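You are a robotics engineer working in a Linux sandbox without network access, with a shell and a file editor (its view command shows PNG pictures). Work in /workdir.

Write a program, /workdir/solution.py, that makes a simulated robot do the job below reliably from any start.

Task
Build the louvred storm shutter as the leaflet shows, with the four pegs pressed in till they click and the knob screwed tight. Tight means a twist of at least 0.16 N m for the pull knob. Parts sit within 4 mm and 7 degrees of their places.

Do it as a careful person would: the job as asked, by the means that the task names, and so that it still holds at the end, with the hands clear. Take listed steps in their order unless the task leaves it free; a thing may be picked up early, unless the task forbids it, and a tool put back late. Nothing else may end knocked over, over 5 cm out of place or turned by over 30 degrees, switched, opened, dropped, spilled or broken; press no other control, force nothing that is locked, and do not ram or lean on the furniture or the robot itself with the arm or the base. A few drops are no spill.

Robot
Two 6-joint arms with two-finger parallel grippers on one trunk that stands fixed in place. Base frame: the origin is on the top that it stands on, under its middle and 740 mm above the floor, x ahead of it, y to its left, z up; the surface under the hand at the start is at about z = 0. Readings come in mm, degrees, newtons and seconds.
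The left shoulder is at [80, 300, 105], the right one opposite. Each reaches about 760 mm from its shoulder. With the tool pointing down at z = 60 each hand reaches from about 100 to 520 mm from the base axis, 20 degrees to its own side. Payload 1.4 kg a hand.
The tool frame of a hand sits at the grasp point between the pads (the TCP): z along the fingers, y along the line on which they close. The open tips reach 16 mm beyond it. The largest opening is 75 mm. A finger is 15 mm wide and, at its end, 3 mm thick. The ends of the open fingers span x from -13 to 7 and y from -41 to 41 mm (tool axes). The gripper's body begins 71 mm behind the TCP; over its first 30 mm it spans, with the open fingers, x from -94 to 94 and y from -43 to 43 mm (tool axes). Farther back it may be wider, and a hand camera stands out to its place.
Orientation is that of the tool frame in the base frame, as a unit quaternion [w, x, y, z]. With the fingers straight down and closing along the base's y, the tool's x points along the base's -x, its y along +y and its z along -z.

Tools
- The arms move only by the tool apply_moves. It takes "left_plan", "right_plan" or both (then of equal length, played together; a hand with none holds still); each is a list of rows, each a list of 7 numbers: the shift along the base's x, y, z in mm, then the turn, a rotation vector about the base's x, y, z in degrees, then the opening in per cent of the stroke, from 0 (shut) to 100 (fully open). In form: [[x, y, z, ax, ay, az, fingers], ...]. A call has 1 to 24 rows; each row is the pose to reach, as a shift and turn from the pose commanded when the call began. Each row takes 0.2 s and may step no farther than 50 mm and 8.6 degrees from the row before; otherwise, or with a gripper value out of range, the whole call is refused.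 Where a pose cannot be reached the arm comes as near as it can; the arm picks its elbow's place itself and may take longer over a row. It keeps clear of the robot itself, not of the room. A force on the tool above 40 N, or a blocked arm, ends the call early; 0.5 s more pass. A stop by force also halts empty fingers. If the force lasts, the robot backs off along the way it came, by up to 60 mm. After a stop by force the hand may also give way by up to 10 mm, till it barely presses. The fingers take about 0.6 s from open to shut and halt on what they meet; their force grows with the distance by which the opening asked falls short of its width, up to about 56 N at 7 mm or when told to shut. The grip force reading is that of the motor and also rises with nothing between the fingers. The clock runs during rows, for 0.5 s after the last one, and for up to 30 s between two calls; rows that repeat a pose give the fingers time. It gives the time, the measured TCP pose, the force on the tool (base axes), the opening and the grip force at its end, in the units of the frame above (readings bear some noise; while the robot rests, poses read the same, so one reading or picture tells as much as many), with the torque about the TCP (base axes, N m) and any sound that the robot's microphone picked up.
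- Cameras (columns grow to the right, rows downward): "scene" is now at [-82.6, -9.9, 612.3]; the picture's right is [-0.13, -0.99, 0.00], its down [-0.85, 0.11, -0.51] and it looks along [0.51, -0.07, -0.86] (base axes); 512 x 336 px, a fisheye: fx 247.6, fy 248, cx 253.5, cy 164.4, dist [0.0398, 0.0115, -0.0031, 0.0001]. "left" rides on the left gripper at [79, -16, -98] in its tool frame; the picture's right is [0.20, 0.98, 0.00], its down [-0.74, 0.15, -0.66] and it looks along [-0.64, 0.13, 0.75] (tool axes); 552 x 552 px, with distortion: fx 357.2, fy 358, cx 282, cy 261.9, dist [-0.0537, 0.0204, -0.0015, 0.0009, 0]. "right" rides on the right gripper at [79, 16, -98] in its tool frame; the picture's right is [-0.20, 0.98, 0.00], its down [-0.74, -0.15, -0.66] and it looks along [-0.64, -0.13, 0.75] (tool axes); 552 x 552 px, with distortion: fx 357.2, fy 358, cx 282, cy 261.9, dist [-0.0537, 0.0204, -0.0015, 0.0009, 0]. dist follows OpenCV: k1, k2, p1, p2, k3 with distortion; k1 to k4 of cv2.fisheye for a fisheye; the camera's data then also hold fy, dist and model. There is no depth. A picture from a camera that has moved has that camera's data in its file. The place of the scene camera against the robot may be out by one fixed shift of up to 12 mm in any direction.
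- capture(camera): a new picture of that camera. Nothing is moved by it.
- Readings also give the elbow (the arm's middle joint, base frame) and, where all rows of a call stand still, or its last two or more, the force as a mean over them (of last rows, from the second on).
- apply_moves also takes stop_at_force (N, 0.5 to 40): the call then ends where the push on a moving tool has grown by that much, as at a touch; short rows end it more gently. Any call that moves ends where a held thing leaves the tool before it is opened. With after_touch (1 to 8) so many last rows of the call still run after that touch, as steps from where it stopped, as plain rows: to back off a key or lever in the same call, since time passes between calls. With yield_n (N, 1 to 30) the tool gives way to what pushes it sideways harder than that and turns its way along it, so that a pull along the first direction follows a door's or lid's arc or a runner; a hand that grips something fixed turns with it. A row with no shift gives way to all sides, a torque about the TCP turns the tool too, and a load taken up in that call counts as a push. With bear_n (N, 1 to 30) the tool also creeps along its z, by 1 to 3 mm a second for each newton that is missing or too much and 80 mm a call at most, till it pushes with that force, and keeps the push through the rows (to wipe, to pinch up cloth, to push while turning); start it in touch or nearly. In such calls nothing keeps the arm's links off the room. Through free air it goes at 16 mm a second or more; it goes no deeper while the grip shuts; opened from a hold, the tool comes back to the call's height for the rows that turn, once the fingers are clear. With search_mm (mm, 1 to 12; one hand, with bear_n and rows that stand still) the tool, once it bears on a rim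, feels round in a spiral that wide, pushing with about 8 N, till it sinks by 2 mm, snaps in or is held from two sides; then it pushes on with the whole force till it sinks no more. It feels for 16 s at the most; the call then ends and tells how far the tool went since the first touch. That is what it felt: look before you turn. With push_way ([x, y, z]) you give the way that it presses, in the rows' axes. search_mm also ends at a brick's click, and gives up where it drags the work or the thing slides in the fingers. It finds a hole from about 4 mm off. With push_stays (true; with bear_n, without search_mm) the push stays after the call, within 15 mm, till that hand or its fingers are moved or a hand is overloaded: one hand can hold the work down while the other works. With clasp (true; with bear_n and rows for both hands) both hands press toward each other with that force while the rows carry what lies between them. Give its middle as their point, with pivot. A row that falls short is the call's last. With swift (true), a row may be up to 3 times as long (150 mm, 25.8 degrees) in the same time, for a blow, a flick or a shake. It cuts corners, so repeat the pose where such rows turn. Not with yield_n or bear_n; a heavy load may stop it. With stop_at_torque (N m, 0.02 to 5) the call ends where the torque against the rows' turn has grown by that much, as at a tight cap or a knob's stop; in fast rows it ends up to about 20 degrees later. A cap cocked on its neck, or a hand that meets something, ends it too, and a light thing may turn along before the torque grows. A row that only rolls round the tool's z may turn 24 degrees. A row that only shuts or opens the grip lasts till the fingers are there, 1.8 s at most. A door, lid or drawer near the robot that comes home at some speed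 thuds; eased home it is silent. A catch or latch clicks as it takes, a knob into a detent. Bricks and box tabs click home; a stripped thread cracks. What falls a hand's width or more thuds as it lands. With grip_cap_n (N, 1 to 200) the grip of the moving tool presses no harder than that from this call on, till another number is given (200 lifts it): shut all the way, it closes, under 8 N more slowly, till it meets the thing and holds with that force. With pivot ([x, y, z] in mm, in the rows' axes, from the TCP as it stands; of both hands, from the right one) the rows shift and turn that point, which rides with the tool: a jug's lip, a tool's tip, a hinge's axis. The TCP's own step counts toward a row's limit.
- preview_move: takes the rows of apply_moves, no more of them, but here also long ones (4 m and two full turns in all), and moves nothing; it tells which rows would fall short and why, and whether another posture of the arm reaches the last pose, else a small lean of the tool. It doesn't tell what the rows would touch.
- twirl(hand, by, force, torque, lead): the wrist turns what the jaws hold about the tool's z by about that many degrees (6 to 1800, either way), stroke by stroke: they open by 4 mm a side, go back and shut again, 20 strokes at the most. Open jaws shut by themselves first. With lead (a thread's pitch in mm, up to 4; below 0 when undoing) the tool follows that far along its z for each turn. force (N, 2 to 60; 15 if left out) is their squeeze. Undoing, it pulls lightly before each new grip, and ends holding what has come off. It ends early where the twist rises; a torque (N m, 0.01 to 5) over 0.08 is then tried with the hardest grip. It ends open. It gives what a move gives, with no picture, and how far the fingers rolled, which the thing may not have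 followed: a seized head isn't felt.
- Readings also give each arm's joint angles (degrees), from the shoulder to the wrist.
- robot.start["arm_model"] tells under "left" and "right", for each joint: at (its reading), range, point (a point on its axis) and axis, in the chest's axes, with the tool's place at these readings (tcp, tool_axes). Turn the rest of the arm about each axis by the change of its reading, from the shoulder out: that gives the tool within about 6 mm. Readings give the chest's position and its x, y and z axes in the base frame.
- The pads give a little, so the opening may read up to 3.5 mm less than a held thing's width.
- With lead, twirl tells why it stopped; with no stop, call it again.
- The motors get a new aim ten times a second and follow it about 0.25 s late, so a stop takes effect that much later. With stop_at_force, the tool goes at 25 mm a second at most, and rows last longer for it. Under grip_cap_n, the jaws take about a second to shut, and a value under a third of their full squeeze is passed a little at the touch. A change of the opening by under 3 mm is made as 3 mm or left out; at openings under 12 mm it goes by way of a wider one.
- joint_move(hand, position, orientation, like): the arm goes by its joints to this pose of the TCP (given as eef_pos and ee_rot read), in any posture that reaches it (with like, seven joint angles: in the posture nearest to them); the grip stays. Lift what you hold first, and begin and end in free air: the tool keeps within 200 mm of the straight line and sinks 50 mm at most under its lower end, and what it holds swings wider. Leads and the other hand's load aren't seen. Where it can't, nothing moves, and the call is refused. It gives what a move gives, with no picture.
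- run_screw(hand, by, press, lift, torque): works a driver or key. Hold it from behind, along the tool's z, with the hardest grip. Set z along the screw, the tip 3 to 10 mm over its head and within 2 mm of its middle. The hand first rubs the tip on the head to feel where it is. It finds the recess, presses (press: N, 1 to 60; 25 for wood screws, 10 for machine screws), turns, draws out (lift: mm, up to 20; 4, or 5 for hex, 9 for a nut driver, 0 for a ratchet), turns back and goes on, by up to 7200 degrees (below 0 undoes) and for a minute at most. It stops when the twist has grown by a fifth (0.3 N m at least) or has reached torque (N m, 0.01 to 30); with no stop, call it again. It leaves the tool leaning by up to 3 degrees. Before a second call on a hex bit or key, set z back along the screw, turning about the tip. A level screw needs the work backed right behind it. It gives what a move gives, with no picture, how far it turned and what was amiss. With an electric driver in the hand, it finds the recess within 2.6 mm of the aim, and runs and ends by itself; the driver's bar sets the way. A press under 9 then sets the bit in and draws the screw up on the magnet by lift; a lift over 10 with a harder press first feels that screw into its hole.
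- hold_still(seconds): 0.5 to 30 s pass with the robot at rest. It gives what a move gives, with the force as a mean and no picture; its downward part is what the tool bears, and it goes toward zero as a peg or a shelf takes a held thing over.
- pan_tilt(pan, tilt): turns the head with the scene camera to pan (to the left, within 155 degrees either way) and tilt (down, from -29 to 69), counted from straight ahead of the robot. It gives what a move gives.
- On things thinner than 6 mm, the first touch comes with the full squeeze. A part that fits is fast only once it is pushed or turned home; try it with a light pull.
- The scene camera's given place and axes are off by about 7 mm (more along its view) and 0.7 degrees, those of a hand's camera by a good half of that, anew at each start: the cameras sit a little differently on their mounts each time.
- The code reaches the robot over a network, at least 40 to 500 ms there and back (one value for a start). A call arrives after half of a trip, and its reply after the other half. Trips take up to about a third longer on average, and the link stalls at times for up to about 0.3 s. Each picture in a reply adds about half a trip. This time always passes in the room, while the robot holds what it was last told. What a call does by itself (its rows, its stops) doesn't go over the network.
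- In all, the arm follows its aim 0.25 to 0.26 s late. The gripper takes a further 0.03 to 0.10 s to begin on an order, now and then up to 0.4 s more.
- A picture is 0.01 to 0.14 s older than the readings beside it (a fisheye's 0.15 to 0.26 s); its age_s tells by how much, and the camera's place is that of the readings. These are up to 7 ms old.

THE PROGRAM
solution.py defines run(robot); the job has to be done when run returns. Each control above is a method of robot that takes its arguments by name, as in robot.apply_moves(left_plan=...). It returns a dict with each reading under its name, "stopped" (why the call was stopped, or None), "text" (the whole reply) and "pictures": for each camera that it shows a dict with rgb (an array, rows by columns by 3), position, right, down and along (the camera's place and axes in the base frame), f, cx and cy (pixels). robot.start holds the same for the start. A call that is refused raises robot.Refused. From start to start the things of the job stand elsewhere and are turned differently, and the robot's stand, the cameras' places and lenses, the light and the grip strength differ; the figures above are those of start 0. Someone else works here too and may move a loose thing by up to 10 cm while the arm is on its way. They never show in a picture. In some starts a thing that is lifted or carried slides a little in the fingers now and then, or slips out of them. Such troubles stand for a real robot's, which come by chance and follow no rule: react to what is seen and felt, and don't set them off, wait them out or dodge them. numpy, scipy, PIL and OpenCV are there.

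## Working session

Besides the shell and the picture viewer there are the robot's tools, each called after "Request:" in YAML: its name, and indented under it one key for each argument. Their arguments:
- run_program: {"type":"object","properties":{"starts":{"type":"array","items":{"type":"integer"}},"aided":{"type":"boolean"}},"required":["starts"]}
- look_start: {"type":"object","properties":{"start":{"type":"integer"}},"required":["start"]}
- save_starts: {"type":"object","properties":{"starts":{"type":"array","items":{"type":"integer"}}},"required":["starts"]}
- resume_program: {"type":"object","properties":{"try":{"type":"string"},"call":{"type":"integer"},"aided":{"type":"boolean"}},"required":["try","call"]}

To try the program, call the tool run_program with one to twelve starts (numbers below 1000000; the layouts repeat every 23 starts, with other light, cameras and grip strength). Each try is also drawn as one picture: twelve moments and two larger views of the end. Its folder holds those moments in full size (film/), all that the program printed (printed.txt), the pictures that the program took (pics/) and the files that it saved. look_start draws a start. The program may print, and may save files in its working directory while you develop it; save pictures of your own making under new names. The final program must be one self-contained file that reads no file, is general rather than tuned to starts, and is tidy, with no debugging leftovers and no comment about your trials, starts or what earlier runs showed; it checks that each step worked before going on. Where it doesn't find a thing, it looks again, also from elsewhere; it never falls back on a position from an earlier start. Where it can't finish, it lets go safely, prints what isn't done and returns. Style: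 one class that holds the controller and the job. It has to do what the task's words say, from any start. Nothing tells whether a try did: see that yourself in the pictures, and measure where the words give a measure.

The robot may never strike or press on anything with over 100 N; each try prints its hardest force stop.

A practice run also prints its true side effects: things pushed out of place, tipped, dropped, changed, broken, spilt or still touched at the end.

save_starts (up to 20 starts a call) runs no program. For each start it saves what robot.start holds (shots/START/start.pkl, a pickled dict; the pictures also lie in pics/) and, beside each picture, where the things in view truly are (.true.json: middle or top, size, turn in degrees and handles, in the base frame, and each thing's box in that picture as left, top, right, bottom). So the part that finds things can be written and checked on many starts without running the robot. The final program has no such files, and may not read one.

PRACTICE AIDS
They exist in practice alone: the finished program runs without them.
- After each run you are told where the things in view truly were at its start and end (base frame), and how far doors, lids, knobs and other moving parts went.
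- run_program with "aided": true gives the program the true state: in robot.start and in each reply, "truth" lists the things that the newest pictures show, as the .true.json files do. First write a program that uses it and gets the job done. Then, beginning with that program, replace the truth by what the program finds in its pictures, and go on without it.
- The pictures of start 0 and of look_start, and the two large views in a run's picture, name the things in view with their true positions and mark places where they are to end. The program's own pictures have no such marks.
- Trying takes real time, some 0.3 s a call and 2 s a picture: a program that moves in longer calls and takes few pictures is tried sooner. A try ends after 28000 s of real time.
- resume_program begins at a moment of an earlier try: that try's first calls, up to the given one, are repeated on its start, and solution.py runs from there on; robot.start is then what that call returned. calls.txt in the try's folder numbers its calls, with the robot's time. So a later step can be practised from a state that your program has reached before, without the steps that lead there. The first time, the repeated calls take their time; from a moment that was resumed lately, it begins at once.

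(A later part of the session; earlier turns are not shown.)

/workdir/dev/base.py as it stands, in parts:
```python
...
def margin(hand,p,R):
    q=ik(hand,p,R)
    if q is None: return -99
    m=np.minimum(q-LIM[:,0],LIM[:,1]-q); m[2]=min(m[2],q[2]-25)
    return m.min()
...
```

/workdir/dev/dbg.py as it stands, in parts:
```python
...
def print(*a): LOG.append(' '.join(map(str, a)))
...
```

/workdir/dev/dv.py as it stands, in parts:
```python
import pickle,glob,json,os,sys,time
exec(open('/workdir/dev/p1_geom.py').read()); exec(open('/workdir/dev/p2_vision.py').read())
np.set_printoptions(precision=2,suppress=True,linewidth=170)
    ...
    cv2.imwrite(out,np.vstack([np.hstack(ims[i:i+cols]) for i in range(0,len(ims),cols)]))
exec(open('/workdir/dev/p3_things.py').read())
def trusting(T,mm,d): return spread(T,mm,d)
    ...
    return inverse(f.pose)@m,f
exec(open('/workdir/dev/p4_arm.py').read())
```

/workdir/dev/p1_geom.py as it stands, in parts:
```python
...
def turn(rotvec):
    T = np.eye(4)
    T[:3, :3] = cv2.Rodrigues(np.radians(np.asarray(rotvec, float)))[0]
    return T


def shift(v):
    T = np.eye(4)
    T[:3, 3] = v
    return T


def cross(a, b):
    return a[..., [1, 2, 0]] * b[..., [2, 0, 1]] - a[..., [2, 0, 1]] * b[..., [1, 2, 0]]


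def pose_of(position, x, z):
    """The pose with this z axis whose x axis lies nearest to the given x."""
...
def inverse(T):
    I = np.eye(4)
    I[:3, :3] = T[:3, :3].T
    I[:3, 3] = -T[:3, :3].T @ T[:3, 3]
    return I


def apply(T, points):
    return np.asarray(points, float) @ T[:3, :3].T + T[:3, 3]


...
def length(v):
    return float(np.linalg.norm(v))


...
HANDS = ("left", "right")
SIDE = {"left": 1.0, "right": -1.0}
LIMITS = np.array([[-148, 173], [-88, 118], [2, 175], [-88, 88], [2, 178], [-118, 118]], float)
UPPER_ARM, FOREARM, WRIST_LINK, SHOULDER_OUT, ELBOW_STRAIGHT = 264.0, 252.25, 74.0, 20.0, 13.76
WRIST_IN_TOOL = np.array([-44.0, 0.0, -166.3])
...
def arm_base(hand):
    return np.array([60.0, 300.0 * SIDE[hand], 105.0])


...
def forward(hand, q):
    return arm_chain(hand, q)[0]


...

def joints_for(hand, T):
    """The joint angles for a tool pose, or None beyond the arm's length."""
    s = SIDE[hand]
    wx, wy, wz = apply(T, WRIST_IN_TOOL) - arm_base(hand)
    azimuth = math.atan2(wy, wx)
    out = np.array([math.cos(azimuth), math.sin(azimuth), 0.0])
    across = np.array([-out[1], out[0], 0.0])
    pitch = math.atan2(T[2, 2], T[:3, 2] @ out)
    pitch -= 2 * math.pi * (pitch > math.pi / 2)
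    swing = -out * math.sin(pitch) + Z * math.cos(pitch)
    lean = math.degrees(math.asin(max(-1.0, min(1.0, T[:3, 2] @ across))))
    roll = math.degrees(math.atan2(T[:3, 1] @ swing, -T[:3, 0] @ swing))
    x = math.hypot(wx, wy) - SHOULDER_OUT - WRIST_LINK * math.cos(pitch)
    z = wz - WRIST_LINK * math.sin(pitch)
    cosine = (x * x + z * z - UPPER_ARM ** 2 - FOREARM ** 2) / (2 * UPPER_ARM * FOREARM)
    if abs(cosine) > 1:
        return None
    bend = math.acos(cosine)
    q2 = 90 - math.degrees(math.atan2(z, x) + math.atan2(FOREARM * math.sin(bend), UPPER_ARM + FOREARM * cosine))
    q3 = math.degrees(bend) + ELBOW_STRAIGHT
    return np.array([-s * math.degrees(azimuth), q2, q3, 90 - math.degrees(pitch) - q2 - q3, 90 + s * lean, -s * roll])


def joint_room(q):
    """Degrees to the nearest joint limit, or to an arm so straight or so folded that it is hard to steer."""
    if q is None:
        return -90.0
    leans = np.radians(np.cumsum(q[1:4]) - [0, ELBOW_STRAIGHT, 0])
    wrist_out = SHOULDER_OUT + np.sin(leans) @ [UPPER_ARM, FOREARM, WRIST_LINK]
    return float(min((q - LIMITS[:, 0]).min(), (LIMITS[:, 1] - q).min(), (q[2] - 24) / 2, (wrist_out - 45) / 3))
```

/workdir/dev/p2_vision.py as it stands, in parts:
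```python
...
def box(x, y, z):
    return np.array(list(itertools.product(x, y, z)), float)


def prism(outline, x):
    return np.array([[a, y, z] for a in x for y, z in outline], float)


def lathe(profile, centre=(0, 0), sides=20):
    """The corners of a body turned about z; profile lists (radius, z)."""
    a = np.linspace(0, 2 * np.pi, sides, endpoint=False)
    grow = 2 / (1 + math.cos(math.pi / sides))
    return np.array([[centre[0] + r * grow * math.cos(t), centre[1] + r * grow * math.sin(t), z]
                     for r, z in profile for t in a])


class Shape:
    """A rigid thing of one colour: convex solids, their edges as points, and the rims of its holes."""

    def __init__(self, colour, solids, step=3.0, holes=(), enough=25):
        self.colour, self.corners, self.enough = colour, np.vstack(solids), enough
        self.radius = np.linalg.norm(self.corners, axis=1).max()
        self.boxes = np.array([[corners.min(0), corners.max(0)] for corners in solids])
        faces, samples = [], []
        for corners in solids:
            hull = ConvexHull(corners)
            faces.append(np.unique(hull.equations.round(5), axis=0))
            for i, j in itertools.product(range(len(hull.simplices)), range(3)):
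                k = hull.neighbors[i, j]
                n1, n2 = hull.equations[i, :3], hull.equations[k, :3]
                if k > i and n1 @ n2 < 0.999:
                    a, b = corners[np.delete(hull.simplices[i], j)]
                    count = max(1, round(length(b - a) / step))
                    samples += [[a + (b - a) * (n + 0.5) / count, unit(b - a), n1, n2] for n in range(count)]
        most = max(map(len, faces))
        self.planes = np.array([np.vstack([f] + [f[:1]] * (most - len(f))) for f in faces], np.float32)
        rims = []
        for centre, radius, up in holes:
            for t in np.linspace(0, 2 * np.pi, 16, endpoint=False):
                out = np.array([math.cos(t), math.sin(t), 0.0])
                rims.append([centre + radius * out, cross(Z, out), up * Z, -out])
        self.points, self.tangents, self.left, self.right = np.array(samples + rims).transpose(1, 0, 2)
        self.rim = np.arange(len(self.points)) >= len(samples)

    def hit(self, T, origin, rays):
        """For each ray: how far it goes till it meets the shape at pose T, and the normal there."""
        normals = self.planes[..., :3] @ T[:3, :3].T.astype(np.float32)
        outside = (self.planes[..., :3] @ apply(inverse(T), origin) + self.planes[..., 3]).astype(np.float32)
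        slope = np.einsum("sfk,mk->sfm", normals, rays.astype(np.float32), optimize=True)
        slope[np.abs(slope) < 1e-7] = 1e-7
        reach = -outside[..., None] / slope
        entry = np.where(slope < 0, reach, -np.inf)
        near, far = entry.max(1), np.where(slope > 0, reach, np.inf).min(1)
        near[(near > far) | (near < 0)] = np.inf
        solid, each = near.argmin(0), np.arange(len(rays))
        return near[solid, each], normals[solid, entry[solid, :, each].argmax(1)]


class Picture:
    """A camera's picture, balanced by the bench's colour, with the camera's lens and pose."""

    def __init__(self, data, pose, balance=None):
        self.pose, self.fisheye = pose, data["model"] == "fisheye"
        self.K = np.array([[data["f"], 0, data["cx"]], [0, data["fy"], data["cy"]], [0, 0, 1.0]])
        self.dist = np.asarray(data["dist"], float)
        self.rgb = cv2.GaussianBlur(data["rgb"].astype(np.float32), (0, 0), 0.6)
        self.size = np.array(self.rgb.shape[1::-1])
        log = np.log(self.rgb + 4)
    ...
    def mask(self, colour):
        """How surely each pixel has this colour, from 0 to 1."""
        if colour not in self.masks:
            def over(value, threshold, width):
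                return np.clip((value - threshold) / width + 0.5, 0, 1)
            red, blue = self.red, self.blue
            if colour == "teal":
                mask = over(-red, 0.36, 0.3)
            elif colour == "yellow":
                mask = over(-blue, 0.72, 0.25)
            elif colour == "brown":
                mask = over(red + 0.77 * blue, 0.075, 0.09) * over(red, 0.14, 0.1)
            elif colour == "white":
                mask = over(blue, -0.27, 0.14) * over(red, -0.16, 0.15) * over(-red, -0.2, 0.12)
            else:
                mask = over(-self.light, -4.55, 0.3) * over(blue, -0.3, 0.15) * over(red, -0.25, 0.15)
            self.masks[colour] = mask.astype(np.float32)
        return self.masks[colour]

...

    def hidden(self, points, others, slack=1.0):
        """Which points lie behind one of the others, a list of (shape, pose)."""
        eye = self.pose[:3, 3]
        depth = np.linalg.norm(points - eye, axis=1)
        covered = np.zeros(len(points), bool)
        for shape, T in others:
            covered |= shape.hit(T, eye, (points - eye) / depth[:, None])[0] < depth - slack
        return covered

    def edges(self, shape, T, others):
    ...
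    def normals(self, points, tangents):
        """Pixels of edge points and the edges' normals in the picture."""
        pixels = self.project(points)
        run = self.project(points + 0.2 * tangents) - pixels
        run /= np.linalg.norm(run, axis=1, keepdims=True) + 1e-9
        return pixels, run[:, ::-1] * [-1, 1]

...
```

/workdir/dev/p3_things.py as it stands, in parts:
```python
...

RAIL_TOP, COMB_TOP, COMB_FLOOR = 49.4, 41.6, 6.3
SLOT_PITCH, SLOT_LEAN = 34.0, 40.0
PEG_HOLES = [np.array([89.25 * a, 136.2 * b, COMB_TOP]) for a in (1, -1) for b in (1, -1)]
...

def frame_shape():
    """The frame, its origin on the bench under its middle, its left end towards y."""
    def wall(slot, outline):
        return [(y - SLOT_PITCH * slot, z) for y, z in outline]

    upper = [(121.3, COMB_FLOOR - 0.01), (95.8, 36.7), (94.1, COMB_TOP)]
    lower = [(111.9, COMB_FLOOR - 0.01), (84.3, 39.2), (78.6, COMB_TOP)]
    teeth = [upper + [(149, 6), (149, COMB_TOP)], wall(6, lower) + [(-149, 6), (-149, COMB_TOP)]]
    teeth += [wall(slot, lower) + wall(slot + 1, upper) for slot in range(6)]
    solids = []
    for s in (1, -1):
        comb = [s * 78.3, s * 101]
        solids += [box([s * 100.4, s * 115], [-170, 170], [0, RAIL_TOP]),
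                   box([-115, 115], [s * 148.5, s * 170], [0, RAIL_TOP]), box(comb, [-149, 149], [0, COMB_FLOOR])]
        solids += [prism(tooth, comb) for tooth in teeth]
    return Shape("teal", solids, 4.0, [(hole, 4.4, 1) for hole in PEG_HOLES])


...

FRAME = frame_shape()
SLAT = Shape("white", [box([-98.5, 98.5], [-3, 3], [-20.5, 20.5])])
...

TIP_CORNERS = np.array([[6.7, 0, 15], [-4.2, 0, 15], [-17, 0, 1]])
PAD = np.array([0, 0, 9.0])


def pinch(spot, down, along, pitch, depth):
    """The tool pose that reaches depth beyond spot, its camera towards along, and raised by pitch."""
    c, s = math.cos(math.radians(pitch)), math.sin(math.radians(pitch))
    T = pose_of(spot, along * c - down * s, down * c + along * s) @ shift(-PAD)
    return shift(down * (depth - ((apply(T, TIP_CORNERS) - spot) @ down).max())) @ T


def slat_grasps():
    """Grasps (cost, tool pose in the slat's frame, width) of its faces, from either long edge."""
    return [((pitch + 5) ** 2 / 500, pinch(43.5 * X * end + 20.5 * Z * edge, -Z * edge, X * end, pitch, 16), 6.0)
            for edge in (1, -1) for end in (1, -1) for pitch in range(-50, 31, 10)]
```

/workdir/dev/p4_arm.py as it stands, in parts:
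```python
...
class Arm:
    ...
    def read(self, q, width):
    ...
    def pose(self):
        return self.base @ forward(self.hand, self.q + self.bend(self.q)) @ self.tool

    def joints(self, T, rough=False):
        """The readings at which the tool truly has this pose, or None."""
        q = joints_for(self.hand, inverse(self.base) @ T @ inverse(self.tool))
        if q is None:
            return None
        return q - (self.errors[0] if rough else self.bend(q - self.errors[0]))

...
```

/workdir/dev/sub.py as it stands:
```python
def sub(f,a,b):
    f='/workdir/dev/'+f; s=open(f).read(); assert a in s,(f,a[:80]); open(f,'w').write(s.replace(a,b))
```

View /workdir/v/a.png

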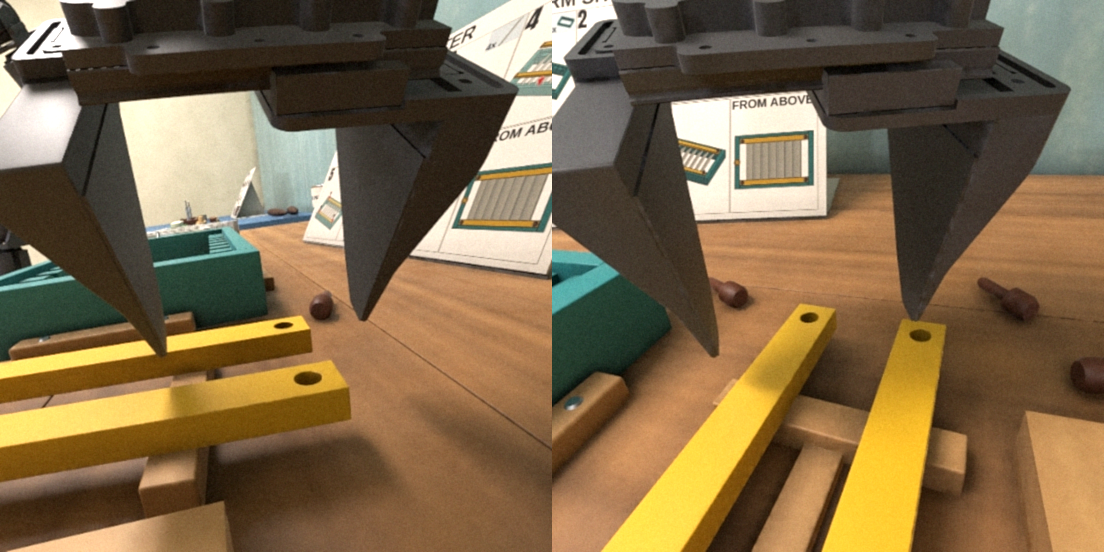

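```bash
cd /workdir/dev; python - <<'E'
from sub import sub
s=open('p1_geom.py').read()
i=s.index('def joints_for(hand, T):')
s=s[:i]+'''def joints_for(hand, T):
    """The joint angles for a tool pose, or for each of an array of them; NaN beyond the arm's length."""
    s = SIDE[hand]
    wx, wy, wz = np.moveaxis(T[..., :3, :3] @ WRIST_IN_TOOL + T[..., :3, 3] - arm_base(hand), -1, 0)
    azimuth = np.arctan2(wy, wx)
    ahead, left, up = (np.moveaxis(T[..., row, :3], -1, 0) for row in range(3))
    out, across = ahead * np.cos(azimuth) + left * np.sin(azimuth), left * np.cos(azimuth) - ahead * np.sin(azimuth)
    pitch = np.arctan2(up[2], out[2])
    pitch = pitch - 2 * np.pi * (pitch > np.pi / 2)
    swing = up * np.cos(pitch) - out * np.sin(pitch)
    x = np.hypot(wx, wy) - SHOULDER_OUT - WRIST_LINK * np.cos(pitch)
    z = wz - WRIST_LINK * np.sin(pitch)
    cosine = (x * x + z * z - UPPER_ARM ** 2 - FOREARM ** 2) / (2 * UPPER_ARM * FOREARM)
    bend = np.arccos(np.where(np.abs(cosine) > 1, np.nan, cosine))
    rise = np.arctan2(z, x) + np.arctan2(FOREARM * np.sin(bend), UPPER_ARM + FOREARM * cosine)
    q = np.stack([-s * azimuth, -rise, bend, rise - bend - pitch, s * np.arcsin(np.clip(across[2], -1, 1)),
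                  -s * np.arctan2(swing[1], -swing[0])], -1)
    return np.degrees(q) + [0, 90, ELBOW_STRAIGHT, -ELBOW_STRAIGHT, 90, 0]


def joint_room(q):
    """Degrees to the nearest joint limit, or to an arm so straight or so folded that it is hard to steer."""
    leans = np.radians(np.cumsum(q[..., 1:4], -1) - [0, ELBOW_STRAIGHT, 0])
    wrist_out = SHOULDER_OUT + np.sin(leans) @ [UPPER_ARM, FOREARM, WRIST_LINK]
    room = np.minimum(q - LIMITS[:, 0], LIMITS[:, 1] - q).min(-1)
    return np.fmax(np.minimum(room, np.minimum((q[..., 2] - 24) / 2, (wrist_out - 45) / 3)), -90.0)


def cheapest_path(costs, checked_cost, patience):
    """The nodes that lead from node 0 to node 1, or None; each edge's cost is checked only when it is needed."""
    known = set()
    for _ in range(patience):
        before = dijkstra(costs, indices=0, return_predecessors=True)[1]
        if before[1] < 0:
            break
        path = [1]
        while path[0]:
            path.insert(0, int(before[path[0]]))
        fresh = [edge for edge in zip(path, path[1:]) if edge not in known]
        if not fresh:
            return path
        for edge in fresh:
            known.add(edge)
            costs[edge] = checked_cost(*edge)
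            if costs[edge] == math.inf:
                break
    return None
'''
s=s.replace('''def cross(a, b):''','''def fan(axis, angles):
    return np.array([turn(axis * degrees) for degrees in angles])


def combined(*factors):
    """All products of one pose out of each factor."""
    T = np.eye(4)[None]
    for factor in factors:
        T = (T[:, None] @ np.reshape(factor, (-1, 4, 4))).reshape(-1, 4, 4)
    return T


def cross(a, b):''')
open('p1_geom.py','w').write(s)

sub('p2_vision.py','''    def __init__(self, colour, solids, step=3.0, holes=(), enough=25):
        self.colour, self.corners, self.enough = colour, np.vstack(solids), enough
''','''    def __init__(self, colour, solids, step=3.0, holes=(), enough=25):
        self.colour, self.solids, self.corners, self.enough = colour, solids, np.vstack(solids), enough
''')
sub('p2_vision.py','''    def hit(self, T, origin, rays):
        """For each ray: how far it goes till it meets the shape at pose T, and the normal there."""''','''    def hit(self, T, origin, rays, margin=0.0):
        """For each ray: how far it goes till it meets the shape at pose T, and the normal there."""''')
sub('p2_vision.py','''        outside = (self.planes[..., :3] @ apply(inverse(T), origin) + self.planes[..., 3]).astype(np.float32)''','''        outside = (self.planes[..., :3] @ apply(inverse(T), origin) + self.planes[..., 3] - margin).astype(np.float32)''')
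sub('p2_vision.py','''        return near[solid, each], normals[solid, entry[solid, :, each].argmax(1)]
''','''        return near[solid, each], normals[solid, entry[solid, :, each].argmax(1)]

    def footprint(self, T, cell):
        """A filter for maps seen from above that answers to the shape at T, and to nothing round it."""
        half = int(np.linalg.norm(apply(T, self.corners)[:, :2], axis=1).max() / cell) + 6
        inside = np.zeros((2 * half + 1, 2 * half + 1), np.uint8)
        for solid in self.solids:
            outline = np.round((apply(T, solid)[:, 1::-1] / cell + half) * 16).astype(np.int32)
            cv2.fillConvexPoly(inside, cv2.convexHull(outline), 1, shift=4)
        ring = cv2.dilate(inside, np.ones((9, 9))) - cv2.dilate(inside, np.ones((3, 3)))
        return (inside / inside.sum() - ring / ring.sum()).astype(np.float32)
''')
sub('p2_vision.py','''            elif colour == "white":''','''            elif colour == "wood":
                mask = over(-np.abs(red - 0.27), -0.17, 0.06) * over(-np.abs(blue + 0.4), -0.16, 0.06)
            elif colour == "pale":
                wood = self.mask("wood")
                usual = cv2.blur(self.light * wood, (101, 101)) / (cv2.blur(wood, (101, 101)) + 1e-4)
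                mask = over(self.light - usual - 2 * (red - 0.3), 0.22, 0.35) * wood
            elif colour == "white":''')
sub('p2_vision.py','''    def hidden(self, points, others, slack=1.0):
        """Which points lie behind one of the others, a list of (shape, pose)."""
        eye = self.pose[:3, 3]
        depth = np.linalg.norm(points - eye, axis=1)
        covered = np.zeros(len(points), bool)
        for shape, T in others:
            covered |= shape.hit(T, eye, (points - eye) / depth[:, None])[0] < depth - slack
        return covered
''','''    def hidden(self, points, others, slack=1.0, margin=0.0):
        """Which points lie behind one of the others, a list of (shape, pose), grown by the margin."""
        eye = self.pose[:3, 3]
        depth = np.linalg.norm(points - eye, axis=1)
        covered = np.zeros(len(points), bool)
        for shape, T in others if len(points) else ():
            covered |= shape.hit(T, eye, (points - eye) / depth[:, None], margin)[0] < depth - slack
        return covered
''')

s=open('p3_things.py').read()
i=s.index('FRAME = frame_shape()')
s=s[:i]+'''TIP_CORNERS = np.array([[6.7, 0, 15], [-4.2, 0, 15], [-17, 0, 1]])
PAD = np.array([0, 0, 9.0])


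class Grasp:
    """A way to hold a part: the tool's pose in the part's frame, the width held, and what speaks against it."""

    def __init__(self, pose, width, cost=0.0, final=True):
        self.pose, self.width, self.cost, self.final = pose, width, cost, final
        self.opening = width + 18


def pinches(spot, down, along, depth, width, pitches, best=0, cost=0.0, final=False):
    """Grasps that reach depth beyond spot, the camera towards along and raised by each pitch.

    Only a final grasp serves to put the part in its seat; the others serve to turn it or pass it on.
    """
    grasps = []
    for pitch in pitches:
        c, s = math.cos(math.radians(pitch)), math.sin(math.radians(pitch))
        T = pose_of(spot, along * c - down * s, down * c + along * s) @ shift(-PAD)
        T = shift(down * (depth - ((apply(T, TIP_CORNERS) - spot) @ down).max())) @ T
        grasps.append(Grasp(T, width, cost + (pitch - best) ** 2 / 500, final))
    return grasps


class Kind(Shape):
    """A kind of thing to be found: how many there are, and the poses in which one can lie on the bench.

    A part also has the turns that leave it looking the same, and its grasps.
    """

    def __init__(self, name, count, colour, solids, rests=(np.eye(4),), turns=(np.eye(4),), grasps=(), **options):
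        super().__init__(colour, solids, **options)
        self.name, self.count, self.turns, self.grasps = name, count, np.array(turns), grasps
        self.rests = [shift(-Z * apply(T, self.corners)[:, 2].min()) @ T for T in rests]
        self.round = len(turns) > 4


FLIPS, ROLLS = [np.eye(4), turn(X * 180), turn(Y * 180), turn(Z * 180)], fan(Z, range(0, 360, 15))
FRAME = Kind("frame", 1, "teal", frame_solids(), step=4.0, holes=[(hole, 4.4, 1) for hole in PEG_HOLES])
SLAT = Kind("slat", 7, "white", [box([-98.5, 98.5], [-3, 3], [-20.5, 20.5])], [turn(X * 90)], FLIPS,
            pinches(np.array([43.5, 0, 20.5]), -Z, X, 16, 6, range(-50, 31, 10), -5, final=True)
            + pinches(np.array([43.5, 3, 0]), -Y, X, 5, 41, range(-45, 31, 15)))
STRIP = Kind("cover strip", 2, "yellow", [box([-147, 147], [-10, 10], [-6, 6])], fan(X, (0, 90)), FLIPS,
             pinches(np.array([85, 0, 6]), -Z, X, 6, 20, range(-30, 31, 10), final=True)
             + pinches(np.array([45, 0, 6]), -Z, X, 10, 20, range(-45, 31, 15))
             + pinches(np.array([45, 10, 0]), -Y, X, 14, 12, range(-45, 31, 15)),
             holes=[(np.array([x, 0, 6.0 * up]), 4.4, up) for x in (-136.2, 136.2) for up in (1, -1)])
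PEG = Kind("peg", 4, "brown", [lathe([(8, -7.6), (8, 5), (5.5, 8)]), lathe([(2.6, -33), (4, -29.3), (4, -7)])],
           fan(Y, (-90, 180)), ROLLS,
           pinches(np.array([8, 0, -1]), -X, -Z, 15, 16, (35, 40), 35, final=True)
           + pinches(np.array([8, 0, -1]), -X, Z, 15, 16, (-40, -45, -50), -40, final=True)
           + pinches(np.array([8, 0, -1]), -X, -Z, 15, 16, range(-50, 31, 10))
           + pinches(np.array([8, 0, -1]), -X, Z, 15, 16, range(-30, 41, 10))
           + pinches(np.array([8, 0, -12.5]), -X, Y, 15, 41, range(-50, 41, 10), cost=1.5)
           + pinches(np.array([8, 0, -12.5]), -X, -Y, 15, 41, range(-50, 41, 10), cost=1.5),
           step=1.5, enough=12)
KNOB = Kind("knob", 1, "yellow", [lathe([(14, -0.2), (14, 10), (8.6, 14)]), lathe([(9, -14), (9, 0.5)])],
            fan(Y, (0, -90, 180)), ROLLS,
            pinches(np.array([0, 0, 5]), -Z, X, 7, 28, (0,), final=True)
            + pinches(np.array([0, 0, 5]), -Z, X, 10, 28, range(-55, 46, 10), cost=0.3)
            + pinches(np.array([0, 0, 5]), Z, X, 7.5, 28, range(-45, 41, 15), cost=0.3),
            step=1.5, enough=15)
RACKED = shift(28.5 * Z)
BLOCK = Kind("peg block", 1, "pale", [box([-95, 95], [-25, 25], [0, 22])])
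REST = Kind("rest", 1, "pale", [box([x - 8, x + 8], [-50, 50], [0, 14]) for x in (-90, 90)]
            + [box([-90, 90], [-8, 8], [0, 10])])
LEAFLET = Kind("leaflet", 1, "white", [prism([(0.577 * z, z), (0.577 * (z + 53), z + 53), (190, z), (190, z + 53)],
                                             [-210, 210]) for z in range(0, 265, 53)], step=10.0)
HOLDER = Shape("pale", [box([-70, 70], [-111, 111], [0, 22])])
BATTENS = Shape("pale", [box([-131, 131], [-95, 95], [0, 20]), box([-65, 65], [-186, 186], [0, 20])], 100.0)
STUD = Shape("dark", [box([-4, 4], [155, 163], [RAIL_TOP, STUD_TOP])])
WALL = Shape("wood", [box([-900, 900], [-100, 0], [0, 900])], 1000.0)
TRUNK = Shape("dark", [box([-120, 40], [-58, 58], [0, 700])]
              + [box([-8, 128], [y - 68, y + 68], [0, 88]) for y in (-300, 300)]
              + [box([10, 110], [y - 114, y + 114], [0, 34]) for y in (-300, 300)], 100.0)
'''
s=s.replace('def frame_shape():','def frame_solids():').replace('''    return Shape("teal", solids, 4.0, [(hole, 4.4, 1) for hole in PEG_HOLES])''','    return solids')
s=s.replace('RAIL_TOP, COMB_TOP, COMB_FLOOR = 49.4, 41.6, 6.3','RAIL_TOP, COMB_TOP, COMB_FLOOR, STUD_TOP = 49.4, 41.6, 6.3, 59.0')
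s=s.replace('''BATTENS = Shape("pale", [box([-131, 131], [-95, 95], [0, 20]), box([-65, 65], [-186, 186], [0, 20])], 100.0)''','''BATTENS = Shape("pale", [box([s * 115, s * 131], [-95, 95], [0, 20]) for s in (1, -1)]
                + [box([-65, 65], [s * 170, s * 186], [0, 20]) for s in (1, -1)], 100.0)''')
open('p3_things.py','w').write(s)
sub('p4_arm.py','''        """The readings at which the tool truly has this pose, or None."""
        q = joints_for(self.hand, inverse(self.base) @ T @ inverse(self.tool))
        if q is None:
            return None
        return q - (self.errors[0] if rough else self.bend(q - self.errors[0]))''','''        """The readings at which the tool truly has this pose; rough ones can be had for an array of poses."""
        q = joints_for(self.hand, inverse(self.base) @ T @ inverse(self.tool))
        return q - (self.errors[0] if rough or np.isnan(q).any() else self.bend(q - self.errors[0]))''')
E
python - <<'E'
import sys; sys.path.insert(0,'/workdir/dev')
from dv import *
rng=np.random.default_rng(0)
for h in HANDS:
    Q=rng.uniform([-100,-20,40,-60,30,-100],[100,60,150,60,150,100],(500,6)); Q=Q[joint_room(Q)>2]
    T=np.array([forward(h,q) for q in Q]); e=np.abs(joints_for(h,T)-Q).max(1); print(len(Q),(e>1e-6).sum(),joints_for(h,T[0])-Q[0], joint_room(joints_for(h,shift([2000,0,0]))))
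t=time.time()
for i in range(1000): joints_for('left',T[0])
print(time.time()-t)
for k in (SLAT,STRIP,PEG,KNOB): print(k.name,len(k.grasps),[r[2,3].round(1) for r in k.rests],[r[2,:3].round(1) for r in k.rests])
E
```

```text
496 3 [  0.   0.  -0. 360.   0.  -0.] -90.0
499 1 [ 0. -0.  0. -0.  0.  0.] -90.0
0.06525659561157227
slat 15 [np.float64(3.0)] [array([0., 1., 0.])]
cover strip 19 [np.float64(6.0), np.float64(10.0)] [array([0., 0., 1.]), array([0., 1., 0.])]
peg 42 [np.float64(8.0), np.float64(8.0)] [array([1., 0., 0.]), array([-0.,  0., -1.])]
knob 18 [np.float64(14.0), np.float64(14.1), np.float64(14.0)] [array([0., 0., 1.]), array([1., 0., 0.]), array([-0.,  0., -1.])]
```

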